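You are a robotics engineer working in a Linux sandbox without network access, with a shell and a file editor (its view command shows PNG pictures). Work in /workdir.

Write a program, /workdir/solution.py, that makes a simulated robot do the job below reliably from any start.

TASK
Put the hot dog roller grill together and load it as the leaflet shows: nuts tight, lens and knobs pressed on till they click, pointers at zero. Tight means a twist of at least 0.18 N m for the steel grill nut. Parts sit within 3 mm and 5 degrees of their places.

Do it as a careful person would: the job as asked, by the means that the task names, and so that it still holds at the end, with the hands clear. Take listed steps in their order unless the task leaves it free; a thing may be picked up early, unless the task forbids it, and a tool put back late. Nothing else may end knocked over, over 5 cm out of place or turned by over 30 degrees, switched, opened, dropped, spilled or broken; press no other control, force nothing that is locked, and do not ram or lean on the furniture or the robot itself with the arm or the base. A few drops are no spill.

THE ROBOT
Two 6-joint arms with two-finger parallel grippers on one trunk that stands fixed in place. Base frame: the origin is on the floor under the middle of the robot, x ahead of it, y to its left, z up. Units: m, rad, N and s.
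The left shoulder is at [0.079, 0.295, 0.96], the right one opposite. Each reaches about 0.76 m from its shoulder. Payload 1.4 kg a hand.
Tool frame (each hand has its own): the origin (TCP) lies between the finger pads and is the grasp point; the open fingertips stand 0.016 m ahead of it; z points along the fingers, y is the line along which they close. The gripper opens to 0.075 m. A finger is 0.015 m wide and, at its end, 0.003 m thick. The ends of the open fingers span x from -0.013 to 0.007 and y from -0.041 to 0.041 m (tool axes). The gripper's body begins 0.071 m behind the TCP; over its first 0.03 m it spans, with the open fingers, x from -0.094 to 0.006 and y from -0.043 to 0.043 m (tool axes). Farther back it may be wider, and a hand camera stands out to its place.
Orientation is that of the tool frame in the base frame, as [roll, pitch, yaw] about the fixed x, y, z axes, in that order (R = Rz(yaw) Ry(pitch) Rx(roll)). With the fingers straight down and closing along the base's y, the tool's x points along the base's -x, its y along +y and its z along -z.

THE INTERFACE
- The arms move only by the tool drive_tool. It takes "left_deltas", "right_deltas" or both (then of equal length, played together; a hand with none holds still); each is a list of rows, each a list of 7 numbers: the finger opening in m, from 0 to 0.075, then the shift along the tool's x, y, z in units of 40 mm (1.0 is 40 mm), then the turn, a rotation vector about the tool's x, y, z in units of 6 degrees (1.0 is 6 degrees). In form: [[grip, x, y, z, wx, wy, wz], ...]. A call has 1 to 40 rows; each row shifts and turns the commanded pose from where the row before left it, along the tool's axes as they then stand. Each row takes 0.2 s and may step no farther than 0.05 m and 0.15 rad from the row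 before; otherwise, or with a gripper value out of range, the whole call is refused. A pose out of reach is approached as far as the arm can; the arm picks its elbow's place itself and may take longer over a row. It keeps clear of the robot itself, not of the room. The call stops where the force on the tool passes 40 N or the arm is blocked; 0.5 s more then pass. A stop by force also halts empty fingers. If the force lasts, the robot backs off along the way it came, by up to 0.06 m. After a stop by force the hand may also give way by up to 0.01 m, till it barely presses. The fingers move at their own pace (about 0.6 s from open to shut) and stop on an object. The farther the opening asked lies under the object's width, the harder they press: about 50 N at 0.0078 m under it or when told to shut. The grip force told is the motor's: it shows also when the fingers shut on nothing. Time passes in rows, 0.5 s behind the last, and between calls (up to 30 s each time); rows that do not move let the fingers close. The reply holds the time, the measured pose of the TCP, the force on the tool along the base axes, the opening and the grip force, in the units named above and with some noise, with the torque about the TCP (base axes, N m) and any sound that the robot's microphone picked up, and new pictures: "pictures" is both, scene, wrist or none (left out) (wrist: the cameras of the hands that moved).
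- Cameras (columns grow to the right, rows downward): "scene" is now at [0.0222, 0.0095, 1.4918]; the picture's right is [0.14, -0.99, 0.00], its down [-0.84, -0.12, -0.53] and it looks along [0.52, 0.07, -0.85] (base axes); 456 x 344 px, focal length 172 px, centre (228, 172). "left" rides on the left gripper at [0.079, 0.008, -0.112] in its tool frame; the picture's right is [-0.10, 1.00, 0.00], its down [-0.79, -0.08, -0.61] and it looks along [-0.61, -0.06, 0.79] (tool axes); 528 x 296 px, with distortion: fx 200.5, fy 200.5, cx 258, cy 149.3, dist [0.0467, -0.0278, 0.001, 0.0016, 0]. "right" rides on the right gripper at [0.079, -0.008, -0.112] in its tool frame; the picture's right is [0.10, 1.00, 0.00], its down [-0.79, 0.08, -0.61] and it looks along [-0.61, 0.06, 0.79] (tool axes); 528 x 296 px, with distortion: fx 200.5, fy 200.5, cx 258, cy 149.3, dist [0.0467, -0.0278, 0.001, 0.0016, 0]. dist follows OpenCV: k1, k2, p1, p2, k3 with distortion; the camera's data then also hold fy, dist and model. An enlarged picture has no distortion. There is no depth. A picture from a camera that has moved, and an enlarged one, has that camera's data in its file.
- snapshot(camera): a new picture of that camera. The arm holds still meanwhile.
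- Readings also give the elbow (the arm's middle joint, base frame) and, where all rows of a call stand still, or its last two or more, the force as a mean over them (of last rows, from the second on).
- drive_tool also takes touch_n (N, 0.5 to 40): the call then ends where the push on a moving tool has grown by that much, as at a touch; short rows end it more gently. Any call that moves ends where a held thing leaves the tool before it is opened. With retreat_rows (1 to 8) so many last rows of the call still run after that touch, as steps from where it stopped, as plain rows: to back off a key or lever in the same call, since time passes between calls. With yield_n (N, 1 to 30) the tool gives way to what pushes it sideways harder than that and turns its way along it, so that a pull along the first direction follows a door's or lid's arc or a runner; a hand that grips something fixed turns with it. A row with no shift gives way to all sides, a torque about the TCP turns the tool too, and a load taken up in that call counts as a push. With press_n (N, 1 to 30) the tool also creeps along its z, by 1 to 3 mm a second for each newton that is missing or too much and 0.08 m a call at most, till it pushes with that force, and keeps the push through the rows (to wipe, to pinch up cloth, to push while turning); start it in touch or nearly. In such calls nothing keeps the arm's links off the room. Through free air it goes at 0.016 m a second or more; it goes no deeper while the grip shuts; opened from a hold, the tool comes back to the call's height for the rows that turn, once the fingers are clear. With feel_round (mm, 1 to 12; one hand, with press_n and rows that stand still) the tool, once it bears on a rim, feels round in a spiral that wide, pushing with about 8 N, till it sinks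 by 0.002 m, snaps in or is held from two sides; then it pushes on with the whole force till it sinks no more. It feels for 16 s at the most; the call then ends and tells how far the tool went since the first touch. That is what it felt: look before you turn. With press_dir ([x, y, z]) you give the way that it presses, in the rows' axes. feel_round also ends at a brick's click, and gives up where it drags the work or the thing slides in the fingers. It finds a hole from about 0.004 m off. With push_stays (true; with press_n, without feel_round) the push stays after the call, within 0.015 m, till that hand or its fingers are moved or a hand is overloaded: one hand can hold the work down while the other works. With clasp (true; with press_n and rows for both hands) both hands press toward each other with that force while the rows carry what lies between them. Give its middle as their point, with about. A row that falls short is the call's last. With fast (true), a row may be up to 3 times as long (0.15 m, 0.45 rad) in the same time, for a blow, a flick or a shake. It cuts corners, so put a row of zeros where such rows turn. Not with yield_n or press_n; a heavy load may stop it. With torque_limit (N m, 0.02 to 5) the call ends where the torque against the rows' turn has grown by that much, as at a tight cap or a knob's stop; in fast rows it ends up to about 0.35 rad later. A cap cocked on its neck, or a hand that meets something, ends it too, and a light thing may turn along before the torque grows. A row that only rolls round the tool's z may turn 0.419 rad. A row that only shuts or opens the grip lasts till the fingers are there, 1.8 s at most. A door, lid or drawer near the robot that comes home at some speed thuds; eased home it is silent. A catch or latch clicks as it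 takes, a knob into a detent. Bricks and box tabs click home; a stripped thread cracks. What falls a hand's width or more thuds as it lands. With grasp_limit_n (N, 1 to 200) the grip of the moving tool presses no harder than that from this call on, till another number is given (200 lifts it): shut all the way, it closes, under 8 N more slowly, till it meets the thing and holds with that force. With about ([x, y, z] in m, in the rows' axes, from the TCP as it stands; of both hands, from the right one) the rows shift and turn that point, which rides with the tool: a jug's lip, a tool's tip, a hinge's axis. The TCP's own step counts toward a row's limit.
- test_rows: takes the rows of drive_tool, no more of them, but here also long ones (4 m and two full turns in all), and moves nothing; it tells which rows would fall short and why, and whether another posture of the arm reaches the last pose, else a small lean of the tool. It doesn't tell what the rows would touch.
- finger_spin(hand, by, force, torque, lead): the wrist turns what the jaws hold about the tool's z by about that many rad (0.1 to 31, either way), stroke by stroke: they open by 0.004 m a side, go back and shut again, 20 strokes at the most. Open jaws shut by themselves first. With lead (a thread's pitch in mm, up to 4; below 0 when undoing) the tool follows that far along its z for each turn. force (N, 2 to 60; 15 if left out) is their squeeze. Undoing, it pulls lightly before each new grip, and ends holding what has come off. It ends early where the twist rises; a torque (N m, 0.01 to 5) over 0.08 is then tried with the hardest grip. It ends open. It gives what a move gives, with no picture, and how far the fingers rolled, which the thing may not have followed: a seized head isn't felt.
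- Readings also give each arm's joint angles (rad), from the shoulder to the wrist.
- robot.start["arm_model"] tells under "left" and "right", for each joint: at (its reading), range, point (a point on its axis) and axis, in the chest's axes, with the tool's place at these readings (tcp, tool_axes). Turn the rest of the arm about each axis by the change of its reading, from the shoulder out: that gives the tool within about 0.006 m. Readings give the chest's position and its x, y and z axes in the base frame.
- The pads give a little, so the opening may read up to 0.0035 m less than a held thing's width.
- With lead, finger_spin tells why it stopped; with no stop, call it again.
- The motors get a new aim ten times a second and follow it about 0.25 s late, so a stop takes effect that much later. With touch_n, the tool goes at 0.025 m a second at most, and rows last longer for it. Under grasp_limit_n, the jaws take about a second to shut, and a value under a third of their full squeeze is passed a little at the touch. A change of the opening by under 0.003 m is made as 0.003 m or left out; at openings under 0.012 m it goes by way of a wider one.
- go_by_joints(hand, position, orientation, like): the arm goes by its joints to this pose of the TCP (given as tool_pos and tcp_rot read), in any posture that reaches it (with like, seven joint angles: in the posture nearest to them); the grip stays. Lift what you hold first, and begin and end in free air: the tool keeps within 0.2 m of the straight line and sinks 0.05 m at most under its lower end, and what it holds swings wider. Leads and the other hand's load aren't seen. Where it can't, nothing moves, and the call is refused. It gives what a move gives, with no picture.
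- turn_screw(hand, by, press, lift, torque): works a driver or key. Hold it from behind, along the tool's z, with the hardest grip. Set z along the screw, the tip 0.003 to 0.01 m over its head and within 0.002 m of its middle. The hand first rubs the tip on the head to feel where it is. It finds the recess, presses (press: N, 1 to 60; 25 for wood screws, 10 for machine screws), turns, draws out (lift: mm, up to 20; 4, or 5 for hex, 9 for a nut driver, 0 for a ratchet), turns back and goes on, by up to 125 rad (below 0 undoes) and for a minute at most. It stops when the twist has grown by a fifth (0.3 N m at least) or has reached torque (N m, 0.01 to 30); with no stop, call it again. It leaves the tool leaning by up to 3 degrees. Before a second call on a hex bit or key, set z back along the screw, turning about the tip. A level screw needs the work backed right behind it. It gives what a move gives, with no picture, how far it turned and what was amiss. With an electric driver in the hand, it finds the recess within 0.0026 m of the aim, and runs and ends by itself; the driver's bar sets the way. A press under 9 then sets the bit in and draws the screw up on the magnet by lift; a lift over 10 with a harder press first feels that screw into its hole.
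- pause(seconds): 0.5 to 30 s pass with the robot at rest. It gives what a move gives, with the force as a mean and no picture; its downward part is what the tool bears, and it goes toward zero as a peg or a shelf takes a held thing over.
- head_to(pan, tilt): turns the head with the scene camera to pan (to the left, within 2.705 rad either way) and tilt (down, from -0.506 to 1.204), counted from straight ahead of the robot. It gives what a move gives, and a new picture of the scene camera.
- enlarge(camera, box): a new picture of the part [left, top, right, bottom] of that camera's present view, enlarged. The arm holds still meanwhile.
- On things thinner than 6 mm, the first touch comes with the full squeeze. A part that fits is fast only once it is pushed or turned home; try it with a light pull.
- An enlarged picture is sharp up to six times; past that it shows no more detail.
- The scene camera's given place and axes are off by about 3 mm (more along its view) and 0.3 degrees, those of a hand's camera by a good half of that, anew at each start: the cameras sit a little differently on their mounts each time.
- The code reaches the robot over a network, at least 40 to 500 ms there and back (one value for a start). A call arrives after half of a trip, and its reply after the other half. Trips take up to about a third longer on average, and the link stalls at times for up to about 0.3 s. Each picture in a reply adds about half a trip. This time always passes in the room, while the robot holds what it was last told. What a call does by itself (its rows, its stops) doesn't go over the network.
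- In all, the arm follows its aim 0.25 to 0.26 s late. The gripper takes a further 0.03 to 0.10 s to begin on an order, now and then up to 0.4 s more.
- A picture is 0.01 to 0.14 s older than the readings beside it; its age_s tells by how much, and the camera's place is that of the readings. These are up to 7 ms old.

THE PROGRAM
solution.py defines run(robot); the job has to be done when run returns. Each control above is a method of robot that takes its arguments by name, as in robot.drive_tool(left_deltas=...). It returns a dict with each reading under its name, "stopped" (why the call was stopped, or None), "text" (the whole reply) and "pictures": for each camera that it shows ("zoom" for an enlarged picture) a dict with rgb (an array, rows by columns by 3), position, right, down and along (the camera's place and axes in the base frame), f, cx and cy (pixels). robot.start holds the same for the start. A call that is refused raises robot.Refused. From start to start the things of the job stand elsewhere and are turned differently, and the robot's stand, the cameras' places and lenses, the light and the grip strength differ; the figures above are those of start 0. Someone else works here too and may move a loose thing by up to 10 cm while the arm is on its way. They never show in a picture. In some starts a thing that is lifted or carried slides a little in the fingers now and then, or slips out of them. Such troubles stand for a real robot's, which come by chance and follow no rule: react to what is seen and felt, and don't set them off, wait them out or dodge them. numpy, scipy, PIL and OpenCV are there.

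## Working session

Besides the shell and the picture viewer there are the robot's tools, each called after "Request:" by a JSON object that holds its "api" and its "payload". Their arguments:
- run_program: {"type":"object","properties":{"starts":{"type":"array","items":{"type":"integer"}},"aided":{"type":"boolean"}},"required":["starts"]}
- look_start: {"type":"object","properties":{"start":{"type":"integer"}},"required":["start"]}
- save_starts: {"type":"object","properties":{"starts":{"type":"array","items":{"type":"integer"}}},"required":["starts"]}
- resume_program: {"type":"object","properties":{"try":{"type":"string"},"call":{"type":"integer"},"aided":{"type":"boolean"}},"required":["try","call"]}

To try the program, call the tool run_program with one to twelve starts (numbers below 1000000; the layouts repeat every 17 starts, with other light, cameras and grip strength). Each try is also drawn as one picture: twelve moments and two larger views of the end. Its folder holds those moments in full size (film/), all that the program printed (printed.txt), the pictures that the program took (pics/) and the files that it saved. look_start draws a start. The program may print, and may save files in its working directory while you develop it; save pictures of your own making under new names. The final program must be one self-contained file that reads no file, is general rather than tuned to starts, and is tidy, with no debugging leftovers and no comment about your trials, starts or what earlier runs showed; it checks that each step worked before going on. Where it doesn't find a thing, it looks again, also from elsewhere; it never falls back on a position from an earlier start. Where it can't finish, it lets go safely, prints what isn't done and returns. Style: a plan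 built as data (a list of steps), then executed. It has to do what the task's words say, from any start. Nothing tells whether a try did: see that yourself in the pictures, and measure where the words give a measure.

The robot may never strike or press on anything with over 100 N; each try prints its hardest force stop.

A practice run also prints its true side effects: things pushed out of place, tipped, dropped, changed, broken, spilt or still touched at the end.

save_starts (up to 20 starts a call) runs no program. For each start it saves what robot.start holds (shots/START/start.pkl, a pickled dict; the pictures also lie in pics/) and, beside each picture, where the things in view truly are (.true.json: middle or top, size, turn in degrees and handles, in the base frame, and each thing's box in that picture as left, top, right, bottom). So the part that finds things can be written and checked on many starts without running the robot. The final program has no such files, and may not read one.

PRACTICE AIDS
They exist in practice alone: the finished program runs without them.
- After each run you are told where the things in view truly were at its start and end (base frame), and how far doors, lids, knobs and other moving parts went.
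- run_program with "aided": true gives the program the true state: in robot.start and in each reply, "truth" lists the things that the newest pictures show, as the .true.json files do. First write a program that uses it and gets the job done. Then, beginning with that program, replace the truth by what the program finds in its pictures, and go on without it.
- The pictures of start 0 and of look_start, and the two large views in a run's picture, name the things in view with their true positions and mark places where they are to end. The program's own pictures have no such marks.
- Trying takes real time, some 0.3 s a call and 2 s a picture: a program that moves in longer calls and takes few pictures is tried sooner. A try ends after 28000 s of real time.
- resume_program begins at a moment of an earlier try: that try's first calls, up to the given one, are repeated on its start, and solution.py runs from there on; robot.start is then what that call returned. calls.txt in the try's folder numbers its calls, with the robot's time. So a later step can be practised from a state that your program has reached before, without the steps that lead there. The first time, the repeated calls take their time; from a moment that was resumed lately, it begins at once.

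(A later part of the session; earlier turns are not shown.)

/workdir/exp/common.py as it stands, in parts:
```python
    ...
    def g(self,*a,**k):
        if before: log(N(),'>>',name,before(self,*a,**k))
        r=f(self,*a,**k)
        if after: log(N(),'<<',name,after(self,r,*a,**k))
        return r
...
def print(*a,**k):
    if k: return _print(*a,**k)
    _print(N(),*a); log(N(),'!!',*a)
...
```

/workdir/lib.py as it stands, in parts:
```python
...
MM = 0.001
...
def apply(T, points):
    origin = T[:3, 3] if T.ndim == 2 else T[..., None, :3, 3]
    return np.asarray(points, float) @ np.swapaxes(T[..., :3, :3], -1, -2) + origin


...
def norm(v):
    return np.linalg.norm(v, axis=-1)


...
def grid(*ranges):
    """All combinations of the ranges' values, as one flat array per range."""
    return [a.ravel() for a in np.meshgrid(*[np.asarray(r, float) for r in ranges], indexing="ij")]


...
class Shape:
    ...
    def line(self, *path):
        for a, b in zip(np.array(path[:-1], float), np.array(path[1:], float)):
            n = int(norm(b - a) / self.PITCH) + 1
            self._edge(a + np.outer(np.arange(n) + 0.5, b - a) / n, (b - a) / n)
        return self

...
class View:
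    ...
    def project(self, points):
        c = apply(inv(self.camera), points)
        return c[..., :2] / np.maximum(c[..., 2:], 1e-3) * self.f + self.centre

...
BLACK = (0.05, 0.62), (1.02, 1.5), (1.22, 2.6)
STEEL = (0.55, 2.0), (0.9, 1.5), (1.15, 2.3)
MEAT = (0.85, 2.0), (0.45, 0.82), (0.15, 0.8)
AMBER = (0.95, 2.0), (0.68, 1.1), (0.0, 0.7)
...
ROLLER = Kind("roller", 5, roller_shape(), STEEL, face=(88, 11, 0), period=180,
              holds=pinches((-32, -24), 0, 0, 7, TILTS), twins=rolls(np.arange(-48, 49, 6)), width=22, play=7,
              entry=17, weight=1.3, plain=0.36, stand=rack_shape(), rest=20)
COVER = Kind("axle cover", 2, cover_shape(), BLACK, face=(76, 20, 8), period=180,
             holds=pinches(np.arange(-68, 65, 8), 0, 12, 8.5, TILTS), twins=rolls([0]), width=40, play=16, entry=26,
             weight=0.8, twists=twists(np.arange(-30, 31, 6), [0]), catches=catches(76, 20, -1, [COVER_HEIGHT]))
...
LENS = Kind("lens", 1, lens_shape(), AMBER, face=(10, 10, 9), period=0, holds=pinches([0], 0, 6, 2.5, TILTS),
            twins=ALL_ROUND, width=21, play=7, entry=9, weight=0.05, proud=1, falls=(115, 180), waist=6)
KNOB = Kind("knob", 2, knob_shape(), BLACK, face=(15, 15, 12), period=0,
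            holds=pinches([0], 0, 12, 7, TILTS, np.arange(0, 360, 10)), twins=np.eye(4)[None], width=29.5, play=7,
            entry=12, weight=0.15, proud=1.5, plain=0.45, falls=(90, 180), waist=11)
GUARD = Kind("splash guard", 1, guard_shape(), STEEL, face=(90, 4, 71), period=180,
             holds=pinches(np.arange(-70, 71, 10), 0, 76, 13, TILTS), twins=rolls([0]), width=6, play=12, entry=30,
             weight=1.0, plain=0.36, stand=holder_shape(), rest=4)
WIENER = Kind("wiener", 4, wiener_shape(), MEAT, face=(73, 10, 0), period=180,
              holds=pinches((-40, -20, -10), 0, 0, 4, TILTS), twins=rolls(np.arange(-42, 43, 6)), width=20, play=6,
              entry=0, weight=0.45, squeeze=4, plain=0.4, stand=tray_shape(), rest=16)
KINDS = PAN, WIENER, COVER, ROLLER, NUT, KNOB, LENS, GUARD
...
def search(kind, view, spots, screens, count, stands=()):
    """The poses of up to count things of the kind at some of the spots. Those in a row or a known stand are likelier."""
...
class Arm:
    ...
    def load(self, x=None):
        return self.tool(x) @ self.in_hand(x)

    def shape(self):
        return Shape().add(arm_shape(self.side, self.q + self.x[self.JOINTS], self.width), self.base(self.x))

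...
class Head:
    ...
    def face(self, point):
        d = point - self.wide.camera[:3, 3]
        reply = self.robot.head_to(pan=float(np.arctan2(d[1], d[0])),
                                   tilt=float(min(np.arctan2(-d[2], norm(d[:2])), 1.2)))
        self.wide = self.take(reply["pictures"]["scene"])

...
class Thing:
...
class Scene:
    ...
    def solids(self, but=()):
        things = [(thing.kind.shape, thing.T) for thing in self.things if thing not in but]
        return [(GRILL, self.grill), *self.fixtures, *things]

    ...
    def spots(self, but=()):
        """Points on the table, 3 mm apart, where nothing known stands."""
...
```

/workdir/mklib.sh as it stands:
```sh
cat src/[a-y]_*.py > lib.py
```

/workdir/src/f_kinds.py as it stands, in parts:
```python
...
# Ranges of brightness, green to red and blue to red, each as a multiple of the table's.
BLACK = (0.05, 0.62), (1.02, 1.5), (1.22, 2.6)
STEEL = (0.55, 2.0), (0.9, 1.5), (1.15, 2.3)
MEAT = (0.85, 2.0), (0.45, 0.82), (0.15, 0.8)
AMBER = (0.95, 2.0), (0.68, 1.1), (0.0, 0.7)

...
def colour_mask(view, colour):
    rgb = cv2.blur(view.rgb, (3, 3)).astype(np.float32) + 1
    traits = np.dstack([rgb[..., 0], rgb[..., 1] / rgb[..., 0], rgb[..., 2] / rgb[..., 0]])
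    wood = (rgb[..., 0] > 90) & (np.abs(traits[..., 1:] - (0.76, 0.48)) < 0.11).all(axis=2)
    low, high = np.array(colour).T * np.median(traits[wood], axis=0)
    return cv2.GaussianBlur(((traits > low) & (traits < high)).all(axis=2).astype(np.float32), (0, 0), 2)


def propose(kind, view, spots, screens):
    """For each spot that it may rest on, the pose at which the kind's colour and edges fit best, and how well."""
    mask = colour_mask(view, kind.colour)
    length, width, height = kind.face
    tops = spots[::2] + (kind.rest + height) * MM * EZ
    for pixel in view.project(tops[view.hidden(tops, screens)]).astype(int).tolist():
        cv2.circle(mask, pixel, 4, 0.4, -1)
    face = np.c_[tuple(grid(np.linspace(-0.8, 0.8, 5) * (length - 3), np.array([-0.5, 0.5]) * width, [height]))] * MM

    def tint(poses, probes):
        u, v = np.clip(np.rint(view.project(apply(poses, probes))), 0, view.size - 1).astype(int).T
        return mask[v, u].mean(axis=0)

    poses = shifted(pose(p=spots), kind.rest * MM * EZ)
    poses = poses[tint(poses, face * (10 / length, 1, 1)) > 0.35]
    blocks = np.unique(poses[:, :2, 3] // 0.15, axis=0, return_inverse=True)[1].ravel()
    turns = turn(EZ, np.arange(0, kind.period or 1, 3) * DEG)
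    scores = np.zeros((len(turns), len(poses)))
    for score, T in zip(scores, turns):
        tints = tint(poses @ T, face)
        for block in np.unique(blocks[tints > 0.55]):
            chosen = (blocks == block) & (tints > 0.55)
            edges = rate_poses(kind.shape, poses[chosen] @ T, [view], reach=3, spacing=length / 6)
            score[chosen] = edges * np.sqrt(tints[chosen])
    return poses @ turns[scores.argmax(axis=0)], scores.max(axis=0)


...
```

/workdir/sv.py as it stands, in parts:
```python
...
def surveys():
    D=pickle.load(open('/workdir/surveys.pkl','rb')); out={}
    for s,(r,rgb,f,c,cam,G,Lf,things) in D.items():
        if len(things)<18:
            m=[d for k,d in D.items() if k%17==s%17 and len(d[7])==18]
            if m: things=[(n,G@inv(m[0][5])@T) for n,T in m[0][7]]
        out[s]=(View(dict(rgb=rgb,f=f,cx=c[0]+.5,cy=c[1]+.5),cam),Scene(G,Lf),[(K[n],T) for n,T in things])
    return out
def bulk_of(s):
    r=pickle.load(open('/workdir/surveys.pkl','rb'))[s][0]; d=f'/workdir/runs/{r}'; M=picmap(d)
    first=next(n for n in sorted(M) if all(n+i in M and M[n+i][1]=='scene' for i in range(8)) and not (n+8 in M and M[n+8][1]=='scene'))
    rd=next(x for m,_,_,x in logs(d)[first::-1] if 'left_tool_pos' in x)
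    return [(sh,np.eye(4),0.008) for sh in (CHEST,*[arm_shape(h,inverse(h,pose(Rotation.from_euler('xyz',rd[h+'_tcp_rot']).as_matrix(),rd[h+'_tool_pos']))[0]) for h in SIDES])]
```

```bash
cd /workdir; cat > t1.py <<'E'
from sv import *
SV=surveys(); R={k:[] for k in KINDS}
for s,(v,sc,things) in SV.items():
    rgb=cv2.blur(v.rgb,(3,3)).astype(np.float32)+1; traits=np.dstack([rgb[...,0],rgb[...,1]/rgb[...,0],rgb[...,2]/rgb[...,0]])
    wood=(rgb[...,0]>90)&(np.abs(traits[...,1:]-(0.76,0.48))<0.11).all(axis=2); med=np.median(traits[wood],axis=0)
    print(s,np.round(med,2),round(wood.mean(),2),end=' | ')
    for kind,T in things:
        l,w,h=kind.face; face=np.c_[tuple(grid(np.linspace(-0.8,0.8,5)*(l-3),np.array([-0.5,0.5])*w,[h]))]*MM
        u,x=np.clip(np.rint(v.project(apply(T,face))),0,v.size-1).astype(int).T; R[kind].append(traits[x,u]/med)
print()
for k in KINDS:
    a=np.concatenate(R[k]); print(k.name,len(R[k]),k.colour); print(np.round(np.percentile(a,[1,5,20,50,80,95,99],axis=0).T,2))
ims=[]
for s,(v,sc,things) in SV.items():
    for kind,T in things:
        if kind is LENS:
            c=v.project(apply(T,(0,0,0.006))).astype(int); ims.append(cv2.resize(v.rgb[c[1]-25:c[1]+25,c[0]-25:c[0]+25,::-1],None,fx=3,fy=3))
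ims+=[ims[0]*0]*(40-len(ims))
cv2.imwrite('v/a.png',np.vstack([np.hstack(ims[i:i+10]) for i in range(0,40,10)]))
E
python3 t1.py
```

```text
2 [171.     0.78   0.54] 0.35 | 6 [193.     0.78   0.51] 0.41 | 7 [212.     0.76   0.46] 0.43 | 17 [168.     0.75   0.48] 0.42 | 23 [190.     0.76   0.49] 0.44 | 24 [198.     0.77   0.51] 0.42 | 20 [175.     0.73   0.49] 0.42 | 22 [176.     0.77   0.53] 0.41 | 25 [212.     0.71   0.45] 0.41 | 29 [203.     0.76   0.48] 0.45 | 34 [214.     0.75   0.48] 0.42 | 37 [194.     0.74   0.45] 0.42 | 38 [179.     0.74   0.49] 0.42 | 49 [165.     0.76   0.48] 0.41 | 52 [180.     0.73   0.48] 0.42 | 53 [194.     0.74   0.45] 0.39 | 54 [186.     0.8    0.53] 0.43 | 0 [170.     0.77   0.48] 0.43 | 10 [203.     0.77   0.52] 0.41 | 3 [209.     0.77   0.49] 0.44 | 5 [188.     0.77   0.52] 0.44 | 15 [179.     0.77   0.5 ] 0.42 | 56 [164.     0.76   0.51] 0.42 | 57 [174.     0.75   0.48] 0.43 | 59 [159.     0.76   0.49] 0.4 | 69 [183.     0.77   0.5 ] 0.45 | 70 [207.     0.72   0.45] 0.39 | 72 [160.     0.77   0.53] 0.35 | 73 [159.     0.72   0.45] 0.39 | 74 [175.     0.8    0.53] 0.38 | 78 [197.     0.7    0.43] 0.37 | 79 [158.     0.79   0.53] 0.37 | 81 [199.     0.75   0.47] 0.42 | 82 [145.     0.8    0.55] 0.28 | 11 [196.     0.75   0.49] 0.43 | 13 [195.     0.79   0.52] 0.42 | 14 [216.     0.77   0.49] 0.44 | 
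drip pan 37 ((0.05, 0.62), (1.02, 1.5), (1.22, 2.6))
[[0.18 0.23 0.28 0.33 0.39 0.43 0.48]
 [1.01 1.04 1.07 1.1  1.13 1.21 1.25]
 [1.29 1.33 1.4  1.47 1.56 1.74 1.84]]
wiener 148 ((0.85, 2.0), (0.45, 0.82), (0.15, 0.8))
[[0.8  0.99 1.14 1.23 1.3  1.39 1.44]
 [0.44 0.48 0.52 0.55 0.59 0.64 0.7 ]
 [0.26 0.31 0.35 0.4  0.49 0.59 0.71]]
axle cover 74 ((0.05, 0.62), (1.02, 1.5), (1.22, 2.6))
[[0.17 0.19 0.23 0.3  0.34 0.38 0.99]
 [1.   1.04 1.07 1.1  1.13 1.16 1.24]
 [1.23 1.33 1.41 1.48 1.54 1.63 1.74]]
roller 185 ((0.55, 2.0), (0.9, 1.5), (1.15, 2.3))
[[0.62 0.74 0.83 0.95 1.08 1.18 1.35]
 [0.76 0.91 1.04 1.08 1.11 1.16 1.24]
 [0.87 1.07 1.25 1.33 1.42 1.55 1.73]]
nut 74 ((0.55, 2.0), (0.9, 1.5), (1.15, 2.3))
[[0.93 1.04 1.08 1.12 1.19 1.3  1.36]
 [1.07 1.09 1.1  1.12 1.16 1.24 1.27]
 [1.34 1.38 1.42 1.47 1.57 1.79 1.85]]
knob 74 ((0.05, 0.62), (1.02, 1.5), (1.22, 2.6))
[[0.21 0.27 0.37 0.44 0.48 0.54 0.71]
 [0.96 1.   1.12 1.17 1.2  1.22 1.25]
 [1.03 1.14 1.51 1.66 1.71 1.79 1.83]]
lens 37 ((0.95, 2.0), (0.68, 1.1), (0.0, 0.7))
[[0.48 1.06 1.23 1.32 1.43 1.53 1.58]
 [0.6  0.78 0.85 0.97 1.09 1.22 1.28]
 [0.09 0.17 0.34 0.6  0.88 1.19 1.41]]
splash guard 37 ((0.55, 2.0), (0.9, 1.5), (1.15, 2.3))
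[[0.61 0.78 0.86 1.01 1.2  1.28 1.35]
 [0.89 0.94 1.   1.08 1.15 1.2  1.23]
 [0.97 1.04 1.11 1.36 1.55 1.67 1.76]]
```

View /workdir/v/a.png

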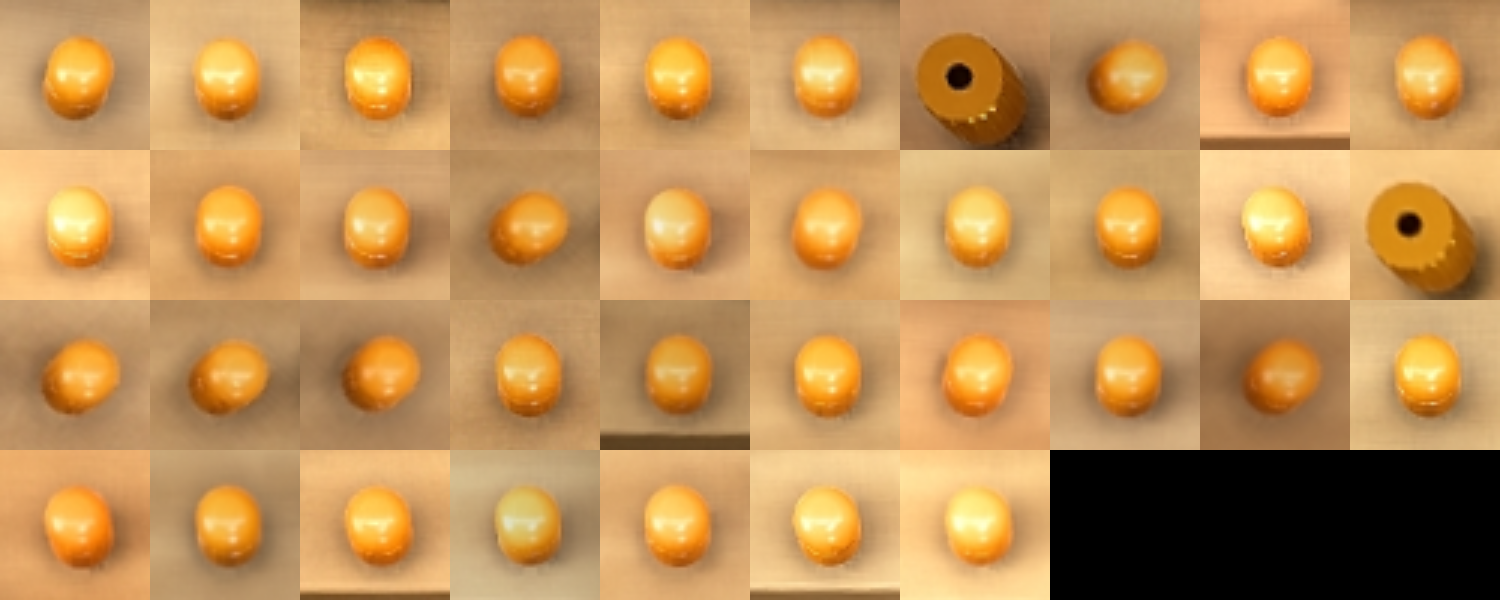

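```bash
cd /workdir; cat > svtest.py <<'E'
"""python3 svtest.py starts... : ratings of true / false candidates in the survey"""
from sv import *
import time, lib
SV=surveys(); starts=[int(a) for a in sys.argv[1:]] or sorted(SV,key=lambda s:(s%17,s))
only=os.environ.get('ONLY')
D=pickle.load(open('/workdir/surveys.pkl','rb'))
for s in starts:
    v,sc,things=SV[s]; t0=time.process_time(); line=f'{s:2d} L{s%17:<2d}'
    screens=[(sh,T,0.002) for sh,T in sc.solids()[:2]]+bulk_of(s)
    for kind in KINDS:
        true=[T for k,T in things if k is kind]
        if only and kind.name.split()[-1] not in only:
            sc.things+=[Thing(kind,T,None) for T in true]; continue
        got=[]; sorted0=sorted
        def spy(found,key=None):
            got.extend(found); return sorted0(found,key=key)
        search.__globals__['sorted']=spy
        res=search(kind,v,sc.spots(),screens,kind.count)
        del search.__globals__['sorted']
        ok=[any(norm((T-U)[:2,3])<0.012 for U in true) for r,T in got]
        a=[r for (r,T),o in zip(got,ok) if o]; b=[r for (r,T),o in zip(got,ok) if not o]
        bad=sum(not any(norm((T-U)[:2,3])<0.012 for U in true) for T in res)+kind.count-len(res)
        line+=f" {kind.name.split()[-1][:4]} {min(a,default=0):.2f}/{max(b,default=0):.2f}{'!' if bad else ' '}"
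        sc.things+=[Thing(kind,T,None) for T in res]
    print(line,f'{time.process_time()-t0:.0f}s',flush=True)
E
sh mklib.sh; head -12 fallfit.py; (python3 svtest.py 0 17 34 52 69 2 53 70 3 20 37 54 38 72 5 22 56 73 > /tmp/a1.txt 2>&1 &) ; python3 svtest.py 6 23 57 74 7 24 25 59 10 78 11 79 29 13 81 14 82 15 49 > /tmp/a2.txt 2>&1; sleep 5; cat /tmp/a1.txt /tmp/a2.txt
```

```text
import sys,time; sys.path.insert(0,'/workdir')
from chk import *
CASES=[(0,0,LENS),(0,1,NUT),(0,2,NUT),(3,0,KNOB),(3,1,KNOB),(7,0,NUT),(7,1,NUT),(10,0,LENS),(10,1,NUT),(10,2,NUT)]
def scene_of(st):
    sc=Scene(st['grill'],st['leaflet']); sc.fixtures+=[(K[n].stand,T) for n,T in st['fixtures']]; sc.things=[Thing(K[n],*r) for n,*r in st['things']]; return sc
def case(s,i):
    d=f'/workdir/runs/026_start{s}'; D=pickle.load(open(d+'/falls.pkl','rb')); sc=scene_of(pickle.load(open(glob.glob(d+'/state_*pano.pkl')[0],'rb')))
    _,p,vs=D['out'][i]; views=[]
    for pic_,cam,tool,w in vs:
        v=View(pic_,cam); v.screens=[(hand_shape(w),tool,2*MM)]; views.append(v)
    return p,views,[(s,T,.5*MM) for s,T in sc.solids()],sc
def inspect(kind,views,p,scr):
Traceback (most recent call last):
  File "/workdir/svtest.py", line 5, in <module>
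    only=os.environ.get('ONLY')
         ^^
NameError: name 'os' is not defined. Did you forget to import 'os'?
Traceback (most recent call last):
  File "/workdir/svtest.py", line 5, in <module>
    only=os.environ.get('ONLY')
         ^^
NameError: name 'os' is not defined. Did you forget to import 'os'?
```

```bash
cd /workdir; sed -i 's/^import time, lib/import time, os/' svtest.py; cat > svall.sh <<'E'
export OMP_NUM_THREADS=1 OPENBLAS_NUM_THREADS=1
python3 svtest.py 0 17 34 52 69 2 53 70 3 20 37 54 38 72 5 22 56 73 > /tmp/a1.txt 2>&1 &
python3 svtest.py 6 23 57 74 7 24 25 59 10 78 11 79 29 13 81 14 82 15 49 > /tmp/a2.txt 2>&1; wait; cat /tmp/a1.txt /tmp/a2.txt
E
time sh svall.sh
```

```text
 0 L0  pan 0.75/0.00  wien 0.93/0.00  cove 0.67/0.00  roll 0.54/0.19  nut 0.54/0.12  knob 0.56/0.00  lens 0.64/0.32  guar 0.47/0.40  14s
17 L0  pan 0.72/0.00  wien 0.92/0.00  cove 0.65/0.00  roll 0.56/0.16  nut 0.55/0.13  knob 0.55/0.00  lens 0.67/0.32  guar 0.61/0.39  13s
34 L0  pan 0.77/0.00  wien 0.95/0.00  cove 0.74/0.00  roll 0.56/0.19  nut 0.59/0.13  knob 0.60/0.00  lens 0.00/0.33! guar 0.63/0.40  15s
52 L1  pan 0.69/0.00  wien 0.88/0.00  cove 0.64/0.00  roll 0.52/0.22  nut 0.52/0.11  knob 0.58/0.00  lens 0.50/0.33  guar 0.62/0.26  15s
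69 L1  pan 0.74/0.00  wien 0.92/0.00  cove 0.69/0.00  roll 0.58/0.25  nut 0.54/0.11  knob 0.57/0.00  lens 0.69/0.37  guar 0.65/0.25  13s
 2 L2  pan 0.72/0.03  wien 0.93/0.00  cove 0.65/0.14  roll 0.42/0.35! nut 0.59/0.14  knob 0.58/0.00  lens 0.74/0.00  guar 0.54/0.40  17s
53 L2  pan 0.69/0.06  wien 0.85/0.00  cove 0.53/0.07  roll 0.38/0.23  nut 0.58/0.16  knob 0.56/0.00  lens 0.50/0.00  guar 0.60/0.21  19s
70 L2  pan 0.71/0.05  wien 0.85/0.00  cove 0.54/0.05  roll 0.31/0.20  nut 0.59/0.16  knob 0.57/0.00  lens 0.67/0.00  guar 0.54/0.25  19s
 3 L3  pan 0.69/0.17  wien 0.89/0.00  cove 0.68/0.00  roll 0.48/0.23  nut 0.57/0.11  knob 0.52/0.00  lens 0.35/0.52! guar 0.25/0.20  14s
20 L3  pan 0.70/0.09  wien 0.93/0.00  cove 0.77/0.00  roll 0.54/0.24  nut 0.64/0.12  knob 0.53/0.00  lens 0.31/0.74! guar 0.27/0.39  12s
37 L3  pan 0.64/0.07  wien 0.88/0.00  cove 0.69/0.00  roll 0.54/0.19  nut 0.57/0.10  knob 0.50/0.00  lens 0.67/0.32  guar 0.11/0.40  12s
54 L3  pan 0.70/0.18  wien 0.89/0.00  cove 0.71/0.00  roll 0.53/0.24  nut 0.59/0.11  knob 0.51/0.00  lens 0.62/0.36  guar 0.58/0.24  14s
38 L4  pan 0.70/0.00  wien 0.95/0.00  cove 0.68/0.00  roll 0.53/0.22  nut 0.61/0.13  knob 0.51/0.00  lens 0.62/0.33  guar 0.11/0.23  13s
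72 L4  pan 0.70/0.00  wien 0.93/0.00  cove 0.65/0.00  roll 0.51/0.17  nut 0.60/0.12  knob 0.51/0.00  lens 0.68/0.35  guar 0.11/0.18  14s
 5 L5  pan 0.72/0.00  wien 0.79/0.00  cove 0.74/0.00  roll 0.45/0.44  nut 0.56/0.18  knob 0.58/0.00  lens 0.72/0.32  guar 0.52/0.41  12s
22 L5  pan 0.60/0.00  wien 0.72/0.00  cove 0.67/0.00  roll 0.43/0.27  nut 0.54/0.18  knob 0.53/0.00  lens 0.64/0.30  guar 0.36/0.15  15s
56 L5  pan 0.66/0.03  wien 0.74/0.00  cove 0.71/0.00  roll 0.39/0.37  nut 0.51/0.13  knob 0.53/0.00  lens 0.67/0.31  guar 0.58/0.46  13s
73 L5  pan 0.65/0.00  wien 0.72/0.00  cove 0.67/0.00  roll 0.36/0.25  nut 0.51/0.13  knob 0.51/0.00  lens 0.66/0.29  guar 0.57/0.32  12s
 6 L6  pan 0.73/0.00  wien 0.92/0.00  cove 0.62/0.00  roll 0.56/0.15  nut 0.57/0.12  knob 0.58/0.00  lens 0.60/0.38  guar 0.53/0.38  15s
23 L6  pan 0.69/0.00  wien 0.93/0.00  cove 0.60/0.00  roll 0.59/0.20  nut 0.58/0.15  knob 0.53/0.00  lens 0.67/0.33  guar 0.63/0.45  14s
57 L6  pan 0.71/0.00  wien 0.93/0.00  cove 0.62/0.00  roll 0.59/0.16  nut 0.58/0.13  knob 0.53/0.00  lens 0.69/0.33  guar 0.25/0.39  14s
74 L6  pan 0.73/0.00  wien 0.95/0.00  cove 0.67/0.00  roll 0.58/0.16  nut 0.54/0.10  knob 0.59/0.00  lens 0.69/0.33  guar 0.25/0.26  15s
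 7 L7  pan 0.73/0.08  wien 0.93/0.00  cove 0.70/0.00  roll 0.56/0.19  nut 0.58/0.12  knob 0.57/0.00  lens 0.67/0.32  guar 0.55/0.42  14s
24 L7  pan 0.72/0.07  wien 0.90/0.00  cove 0.63/0.00  roll 0.51/0.23  nut 0.54/0.13  knob 0.55/0.00  lens 0.60/0.32  guar 0.55/0.25  14s
25 L8  pan 0.73/0.00  wien 0.93/0.00  cove 0.57/0.00  roll 0.55/0.26  nut 0.64/0.11  knob 0.54/0.00  lens 0.61/0.32  guar 0.61/0.23  13s
59 L8  pan 0.66/0.00  wien 0.87/0.00  cove 0.54/0.00  roll 0.47/0.29  nut 0.56/0.13  knob 0.50/0.00  lens 0.70/0.32  guar 0.59/0.21  13ssvall.sh: line 3: 20732 Killed                     python3 svtest.py 6 23 57 74 7 24 25 59 10 78 11 79 29 13 81 14 82 15 49 > /tmp/a2.txt 2>&1

real	4m25.618s
user	6m5.830s
sys	0m7.388s
```

```bash
cd /workdir; sed -i 's/^    print(line,f.{time.process_time()-t0:.0f}s.,flush=True)/&; v.maps.clear()/' svtest.py; cat > t1.py <<'E'
from sv import *
SV=surveys()
def cm(v,colour,close):
    rgb=cv2.blur(v.rgb,(3,3)).astype(np.float32)+1; traits=np.dstack([rgb[...,0],rgb[...,1]/rgb[...,0],rgb[...,2]/rgb[...,0]])
    wood=(rgb[...,0]>90)&(np.abs(traits[...,1:]-(0.76,0.48))<0.11).all(axis=2)
    low, high = np.array(colour).T * np.median(traits[wood], axis=0)
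    m=((traits > low) & (traits < high)).all(axis=2).astype(np.float32)
    if close: m=cv2.dilate(m,np.ones((close,close)))
    return cv2.GaussianBlur(m,(0,0),2)
B2=(0.05,0.62),(0.95,1.5),(1.17,2.6); S2=(0.5,2.0),(0.88,1.5),(1.12,2.3); M2=(0.5,2.0),(0.3,0.82),(0.1,0.8); A2=(0.7,2.0),(0.65,1.25),(0.0,0.8)
for kind,alts in ((COVER,[BLACK,B2]),(KNOB,[BLACK,B2]),(ROLLER,[STEEL,S2]),(GUARD,[STEEL,S2]),(WIENER,[MEAT,M2]),(LENS,[AMBER,A2])):
  l,w,h=kind.face; face=np.c_[tuple(grid(np.linspace(-0.8,0.8,5)*(l-3),np.array([-0.5,0.5])*w,[h]))]*MM
  for c in alts:
    for close in (0,5):
        ts=[]; area=[]
        for s,(v,sc,things) in SV.items():
            if kind is LENS and s in (3,20): continue
            m=cm(v,c,close); u,x=np.clip(np.rint(v.project(sc.spots())),0,v.size-1).astype(int).T; area.append((m[x,u]>0.5).mean())
            for k,T in things:
                if k is kind: u,x=np.clip(np.rint(v.project(apply(T,face))),0,v.size-1).astype(int).T; ts.append((round(float(m[x,u].mean()),2),s))
        print(kind.name,c is alts[1],close,sorted(ts)[:6],'area %.3f %.3f'%(np.median(area),max(area)),flush=True)
E
time python3 t1.py
```

```text
axle cover False 0 [(0.49, 70), (0.52, 53), (0.58, 25), (0.78, 59), (0.79, 57), (0.82, 2)] area 0.085 0.124
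axle cover False 5 [(0.61, 70), (0.71, 53), (0.75, 25), (0.86, 2), (0.91, 59), (0.99, 6)] area 0.102 0.154
axle cover True 0 [(0.71, 53), (0.75, 70), (0.81, 25), (0.82, 2), (0.89, 59), (0.93, 57)] area 0.088 0.126
axle cover True 5 [(0.86, 2), (0.86, 53), (0.86, 70), (0.89, 25), (0.91, 59), (0.99, 6)] area 0.108 0.159
knob False 0 [(0.71, 15), (0.72, 22), (0.72, 49), (0.72, 52), (0.73, 73), (0.74, 2)] area 0.085 0.124
knob False 5 [(0.94, 15), (0.95, 49), (0.95, 78), (0.96, 25), (0.96, 25), (0.96, 29)] area 0.102 0.154
knob True 0 [(0.73, 15), (0.74, 52), (0.75, 49), (0.76, 73), (0.77, 69), (0.78, 2)] area 0.088 0.126
knob True 5 [(0.96, 15), (0.96, 52), (0.96, 78), (0.96, 81), (0.97, 11), (0.97, 25)] area 0.108 0.159
roller False 0 [(0.54, 5), (0.54, 73), (0.55, 56), (0.56, 29), (0.6, 52), (0.61, 22)] area 0.237 0.291
roller False 5 [(0.67, 5), (0.69, 56), (0.69, 73), (0.73, 29), (0.79, 53), (0.79, 70)] area 0.290 0.355
roller True 0 [(0.54, 5), (0.55, 73), (0.56, 56), (0.59, 29), (0.62, 22), (0.63, 52)] area 0.272 0.346
roller True 5 [(0.71, 5), (0.71, 73), (0.72, 56), (0.76, 29), (0.79, 53), (0.79, 70)] area 0.333 0.438
splash guard False 0 [(0.43, 15), (0.45, 5), (0.46, 49), (0.47, 56), (0.51, 22), (0.64, 13)] area 0.237 0.291
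splash guard False 5 [(0.72, 15), (0.75, 49), (0.77, 5), (0.78, 56), (0.79, 22), (0.9, 73)] area 0.290 0.355
splash guard True 0 [(0.45, 15), (0.47, 49), (0.51, 5), (0.55, 22), (0.56, 56), (0.65, 13)] area 0.272 0.346
splash guard True 5 [(0.74, 15), (0.76, 49), (0.84, 56), (0.85, 5), (0.86, 22), (0.92, 13)] area 0.333 0.438
wiener False 0 [(0.53, 73), (0.54, 5), (0.58, 56), (0.6, 22), (0.76, 15), (0.79, 15)] area 0.029 0.032
wiener False 5 [(0.65, 5), (0.65, 73), (0.72, 22), (0.74, 56), (0.89, 15), (0.91, 73)] area 0.041 0.045
wiener True 0 [(0.79, 22), (0.86, 5), (0.87, 56), (0.87, 73), (0.95, 49), (0.97, 34)] area 0.045 0.053
wiener True 5 [(0.81, 22), (0.95, 5), (0.95, 56), (0.95, 73), (1.0, 0), (1.0, 0)] area 0.071 0.081
lens False 0 [(0.24, 14), (0.29, 34), (0.34, 52), (0.39, 13), (0.39, 54), (0.41, 6)] area 0.002 0.003
lens False 5 [(0.53, 14), (0.57, 34), (0.57, 52), (0.65, 13), (0.65, 82), (0.66, 10)] area 0.005 0.014
lens True 0 [(0.33, 14), (0.37, 34), (0.41, 52), (0.48, 13), (0.49, 10), (0.51, 82)] area 0.012 0.022
lens True 5 [(0.61, 14), (0.62, 52), (0.63, 34), (0.7, 10), (0.72, 82), (0.74, 13)] area 0.039 0.064
real	1m7.674s
user	2m9.276s
sys	0m2.190s
```

```bash
cd /workdir; cp -r src src_ctx15; cat > /tmp/e1.py <<'E'
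import sys; sys.path.insert(0,'/tmp'); from ed import sub
sub('f_kinds.py','BLACK = (0.05, 0.62), (1.02, 1.5), (1.22, 2.6)','BLACK = (0.05, 0.62), (0.95, 1.5), (1.17, 2.6)')
sub('f_kinds.py','MEAT = (0.85, 2.0), (0.45, 0.82), (0.15, 0.8)','MEAT = (0.6, 2.0), (0.33, 0.82), (0.1, 0.8)')
sub('f_kinds.py','AMBER = (0.95, 2.0), (0.68, 1.1), (0.0, 0.7)','AMBER = (0.95, 2.0), (0.68, 1.25), (0.0, 0.75)')
sub('f_kinds.py','''    return cv2.GaussianBlur(((traits > low) & (traits < high)).all(axis=2).astype(np.float32), (0, 0), 2)''','''    mask = ((traits > low) & (traits < high)).all(axis=2).astype(np.float32)
    return cv2.GaussianBlur(cv2.dilate(mask, np.ones((5, 5))), (0, 0), 2)''')
sub('f_kinds.py','''np.unique(blocks[tints > 0.55]):
            chosen = (blocks == block) & (tints > 0.55)''','''np.unique(blocks[tints > 0.48]):
            chosen = (blocks == block) & (tints > 0.48)''')
E
python3 /tmp/e1.py; sh mklib.sh; time sh svall.sh
```

```text
 0 L0  pan 0.75/0.12  wien 0.93/0.43  cove 0.67/0.00  roll 0.54/0.17  nut 0.55/0.26  knob 0.58/0.00  lens 0.69/0.33  guar 0.49/0.40  18s
17 L0  pan 0.72/0.12  wien 0.93/0.29  cove 0.67/0.00  roll 0.55/0.17  nut 0.55/0.29  knob 0.56/0.00  lens 0.71/0.37  guar 0.65/0.39  18s
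34 L0  pan 0.77/0.12  wien 0.96/0.40  cove 0.75/0.00  roll 0.58/0.21  nut 0.59/0.34  knob 0.61/0.00  lens 0.54/0.35  guar 0.64/0.40  20s
52 L1  pan 0.69/0.16  wien 0.89/0.31  cove 0.64/0.00  roll 0.52/0.21  nut 0.52/0.36  knob 0.62/0.00  lens 0.65/0.35  guar 0.57/0.25  20s
69 L1  pan 0.74/0.15  wien 0.93/0.30  cove 0.68/0.00  roll 0.58/0.24  nut 0.55/0.31  knob 0.60/0.00  lens 0.76/0.39  guar 0.65/0.26  18s
 2 L2  pan 0.72/0.33  wien 0.94/0.30  cove 0.64/0.10  roll 0.42/0.36! nut 0.59/0.31  knob 0.61/0.00  lens 0.78/0.16  guar 0.55/0.40  24s
53 L2  pan 0.69/0.27  wien 0.85/0.37  cove 0.61/0.08  roll 0.34/0.24  nut 0.58/0.32  knob 0.58/0.00  lens 0.75/0.25  guar 0.53/0.24  26s
70 L2  pan 0.71/0.28  wien 0.86/0.31  cove 0.61/0.09  roll 0.31/0.25  nut 0.59/0.24  knob 0.59/0.00  lens 0.77/0.24  guar 0.56/0.22  24s
 3 L3  pan 0.69/0.17  wien 0.90/0.33  cove 0.68/0.00  roll 0.50/0.22  nut 0.59/0.33  knob 0.53/0.00  lens 0.38/0.67! guar 0.58/0.20  19s
20 L3  pan 0.72/0.17  wien 0.94/0.32  cove 0.76/0.01  roll 0.54/0.25  nut 0.64/0.28  knob 0.55/0.00  lens 0.33/0.75! guar 0.64/0.40  17s
37 L3  pan 0.68/0.18  wien 0.90/0.32  cove 0.69/0.00  roll 0.52/0.25  nut 0.58/0.10  knob 0.52/0.00  lens 0.74/0.33  guar 0.60/0.40  18s
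54 L3  pan 0.70/0.18  wien 0.91/0.32  cove 0.71/0.00  roll 0.52/0.25  nut 0.60/0.27  knob 0.53/0.00  lens 0.72/0.38  guar 0.60/0.24  19s
38 L4  pan 0.70/0.20  wien 0.95/0.25  cove 0.68/0.00  roll 0.52/0.25  nut 0.62/0.33  knob 0.54/0.00  lens 0.75/0.35  guar 0.50/0.23  17s
72 L4  pan 0.70/0.23  wien 0.93/0.25  cove 0.64/0.00  roll 0.51/0.21  nut 0.60/0.32  knob 0.54/0.00  lens 0.74/0.37  guar 0.50/0.18  17s
 5 L5  pan 0.72/0.10  wien 0.83/0.31  cove 0.74/0.03  roll 0.45/0.44  nut 0.56/0.27  knob 0.63/0.00  lens 0.75/0.34  guar 0.65/0.45  14s
22 L5  pan 0.60/0.03  wien 0.73/0.31  cove 0.67/0.00  roll 0.43/0.26  nut 0.54/0.32  knob 0.59/0.00  lens 0.71/0.34  guar 0.37/0.20  20s
56 L5  pan 0.66/0.01  wien 0.78/0.29  cove 0.71/0.01  roll 0.39/0.37  nut 0.51/0.25  knob 0.58/0.00  lens 0.69/0.41  guar 0.60/0.47  18s
73 L5  pan 0.67/0.01  wien 0.78/0.31  cove 0.68/0.00  roll 0.35/0.21  nut 0.52/0.23  knob 0.57/0.00  lens 0.69/0.33  guar 0.58/0.32  16s
 6 L6  pan 0.73/0.00  wien 0.93/0.29  cove 0.62/0.02  roll 0.57/0.26  nut 0.57/0.32  knob 0.62/0.00  lens 0.70/0.40  guar 0.56/0.39  19s
23 L6  pan 0.69/0.11  wien 0.94/0.25  cove 0.60/0.04  roll 0.61/0.27  nut 0.58/0.31  knob 0.56/0.00  lens 0.74/0.35  guar 0.56/0.39  19s
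57 L6  pan 0.72/0.10  wien 0.94/0.26  cove 0.65/0.00  roll 0.62/0.23  nut 0.58/0.29  knob 0.56/0.00  lens 0.77/0.34  guar 0.14/0.38  19s
74 L6  pan 0.73/0.10  wien 0.96/0.41  cove 0.67/0.03  roll 0.58/0.24  nut 0.57/0.37  knob 0.61/0.00  lens 0.76/0.37  guar 0.56/0.52  21s
 7 L7  pan 0.74/0.11  wien 0.94/0.35  cove 0.70/0.00  roll 0.56/0.20  nut 0.59/0.31  knob 0.60/0.00  lens 0.76/0.34  guar 0.13/0.40  19s
24 L7  pan 0.72/0.09  wien 0.91/0.33  cove 0.63/0.00  roll 0.54/0.21  nut 0.55/0.31  knob 0.56/0.00  lens 0.74/0.34  guar 0.55/0.38  19s
25 L8  pan 0.73/0.09  wien 0.93/0.43  cove 0.62/0.00  roll 0.55/0.28  nut 0.64/0.10  knob 0.57/0.00  lens 0.77/0.34  guar 0.65/0.38  18s
59 L8  pan 0.66/0.09  wien 0.88/0.37  cove 0.55/0.00  roll 0.48/0.32  nut 0.57/0.13  knob 0.54/0.00  lens 0.75/0.34  guar 0.61/0.25  18s
10 L10 pan 0.86/0.22  wien 0.92/0.40  cove 0.76/0.00  roll 0.62/0.23  nut 0.61/0.34  knob 0.58/0.00  lens 0.65/0.36  guar 0.62/0.26  19s
78 L10 pan 0.84/0.20  wien 0.87/0.39  cove 0.65/0.00  roll 0.54/0.19  nut 0.55/0.27  knob 0.52/0.00  lens 0.71/0.36  guar 0.59/0.25  17s
11 L11 pan 0.75/0.09  wien 0.87/0.27  cove 0.70/0.00  roll 0.59/0.14  nut 0.58/0.34  knob 0.60/0.00  lens 0.72/0.34  guar 0.52/0.46  18s
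79 L11 pan 0.70/0.19  wien 0.80/0.36  cove 0.64/0.00  roll 0.58/0.25  nut 0.56/0.34  knob 0.55/0.00  lens 0.70/0.37  guar 0.51/0.43  20s
29 L12 pan 0.70/0.20  wien 0.69/0.61  cove 0.69/0.00  roll 0.59/0.22  nut 0.63/0.31  knob 0.56/0.00  lens 0.75/0.35  guar 0.63/0.41  19s
13 L13 pan 0.77/0.15  wien 0.93/0.37  cove 0.70/0.00  roll 0.58/0.17  nut 0.63/0.31  knob 0.59/0.00  lens 0.69/0.38  guar 0.52/0.40  18s
81 L13 pan 0.71/0.15  wien 0.93/0.35  cove 0.65/0.00  roll 0.52/0.27  nut 0.60/0.31  knob 0.55/0.00  lens 0.76/0.40  guar 0.51/0.43  16s
14 L14 pan 0.74/0.08  wien 0.89/0.27  cove 0.63/0.00  roll 0.55/0.26  nut 0.55/0.35  knob 0.58/0.00  lens 0.55/0.34  guar 0.11/0.26  15s
82 L14 pan 0.74/0.09  wien 0.94/0.39  cove 0.65/0.00  roll 0.54/0.26  nut 0.56/0.36  knob 0.59/0.00  lens 0.61/0.38  guar 0.54/0.25  22s
15 L15 pan 0.68/0.22  wien 0.83/0.28  cove 0.73/0.26  roll 0.57/0.48  nut 0.57/0.32  knob 0.63/0.00  lens 0.76/0.33  guar 0.51/0.43  19s
49 L15 pan 0.67/0.22  wien 0.80/0.27  cove 0.69/0.00  roll 0.51/0.49  nut 0.51/0.30  knob 0.62/0.00  lens 0.76/0.37  guar 0.59/0.29  19s
real	6m2.677s
user	11m34.491s
sys	0m5.798s
```

```bash
cd /workdir; cat > svdraw.py <<'E'
"""python3 svdraw.py start:kind ... : draws the candidates"""
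from sv import *
SV=surveys(); ims=[]
for a in sys.argv[1:]:
    s,name=a.split(':'); s=int(s); kind=next(k for k in KINDS if name in k.name)
    v,sc,things=SV[s]; sc.things=[Thing(k,T,None) for k,T in things if KINDS.index(k)<KINDS.index(kind)]
    screens=[(sh,T,0.002) for sh,T in sc.solids()[:2]]+bulk_of(s); got=[]; sorted0=sorted
    def spy(found,key=None): got.extend(found); return sorted0(found,key=key)
    search.__globals__['sorted']=spy; res=search(kind,v,sc.spots(),screens,kind.count); del search.__globals__['sorted']
    im=v.rgb[...,::-1].copy(); got.sort(key=lambda g:-g[0])
    for i,(r,T) in enumerate(got[:kind.count+2]):
        l=kind.face[0]*MM; p=v.project(apply(T,[(-l,0,kind.face[2]*MM),(l,0,kind.face[2]*MM)])).astype(int); col=(0,255,0) if i<kind.count else (255,0,255)
        cv2.line(im,tuple(p[0]),tuple(p[1]),col,1); cv2.putText(im,f'{r:.2f}',tuple(p[i%2]),0,0.55,col,2)
    ims.append(cv2.resize(im,None,fx=.8,fy=.8,interpolation=cv2.INTER_AREA)); v.maps.clear()
ims+=[ims[0]*0]*(len(ims)%2); h=min(i.shape[0] for i in ims); w=min(i.shape[1] for i in ims)
cv2.imwrite('v/a.png',np.vstack([np.hstack([i[:h,:w] for i in ims[k:k+2]]) for k in range(0,len(ims),2)]))
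E
python3 svdraw.py 2:roller 70:roller 5:roller 49:roller 74:guard 29:wiener
```

```text
(no output)
```

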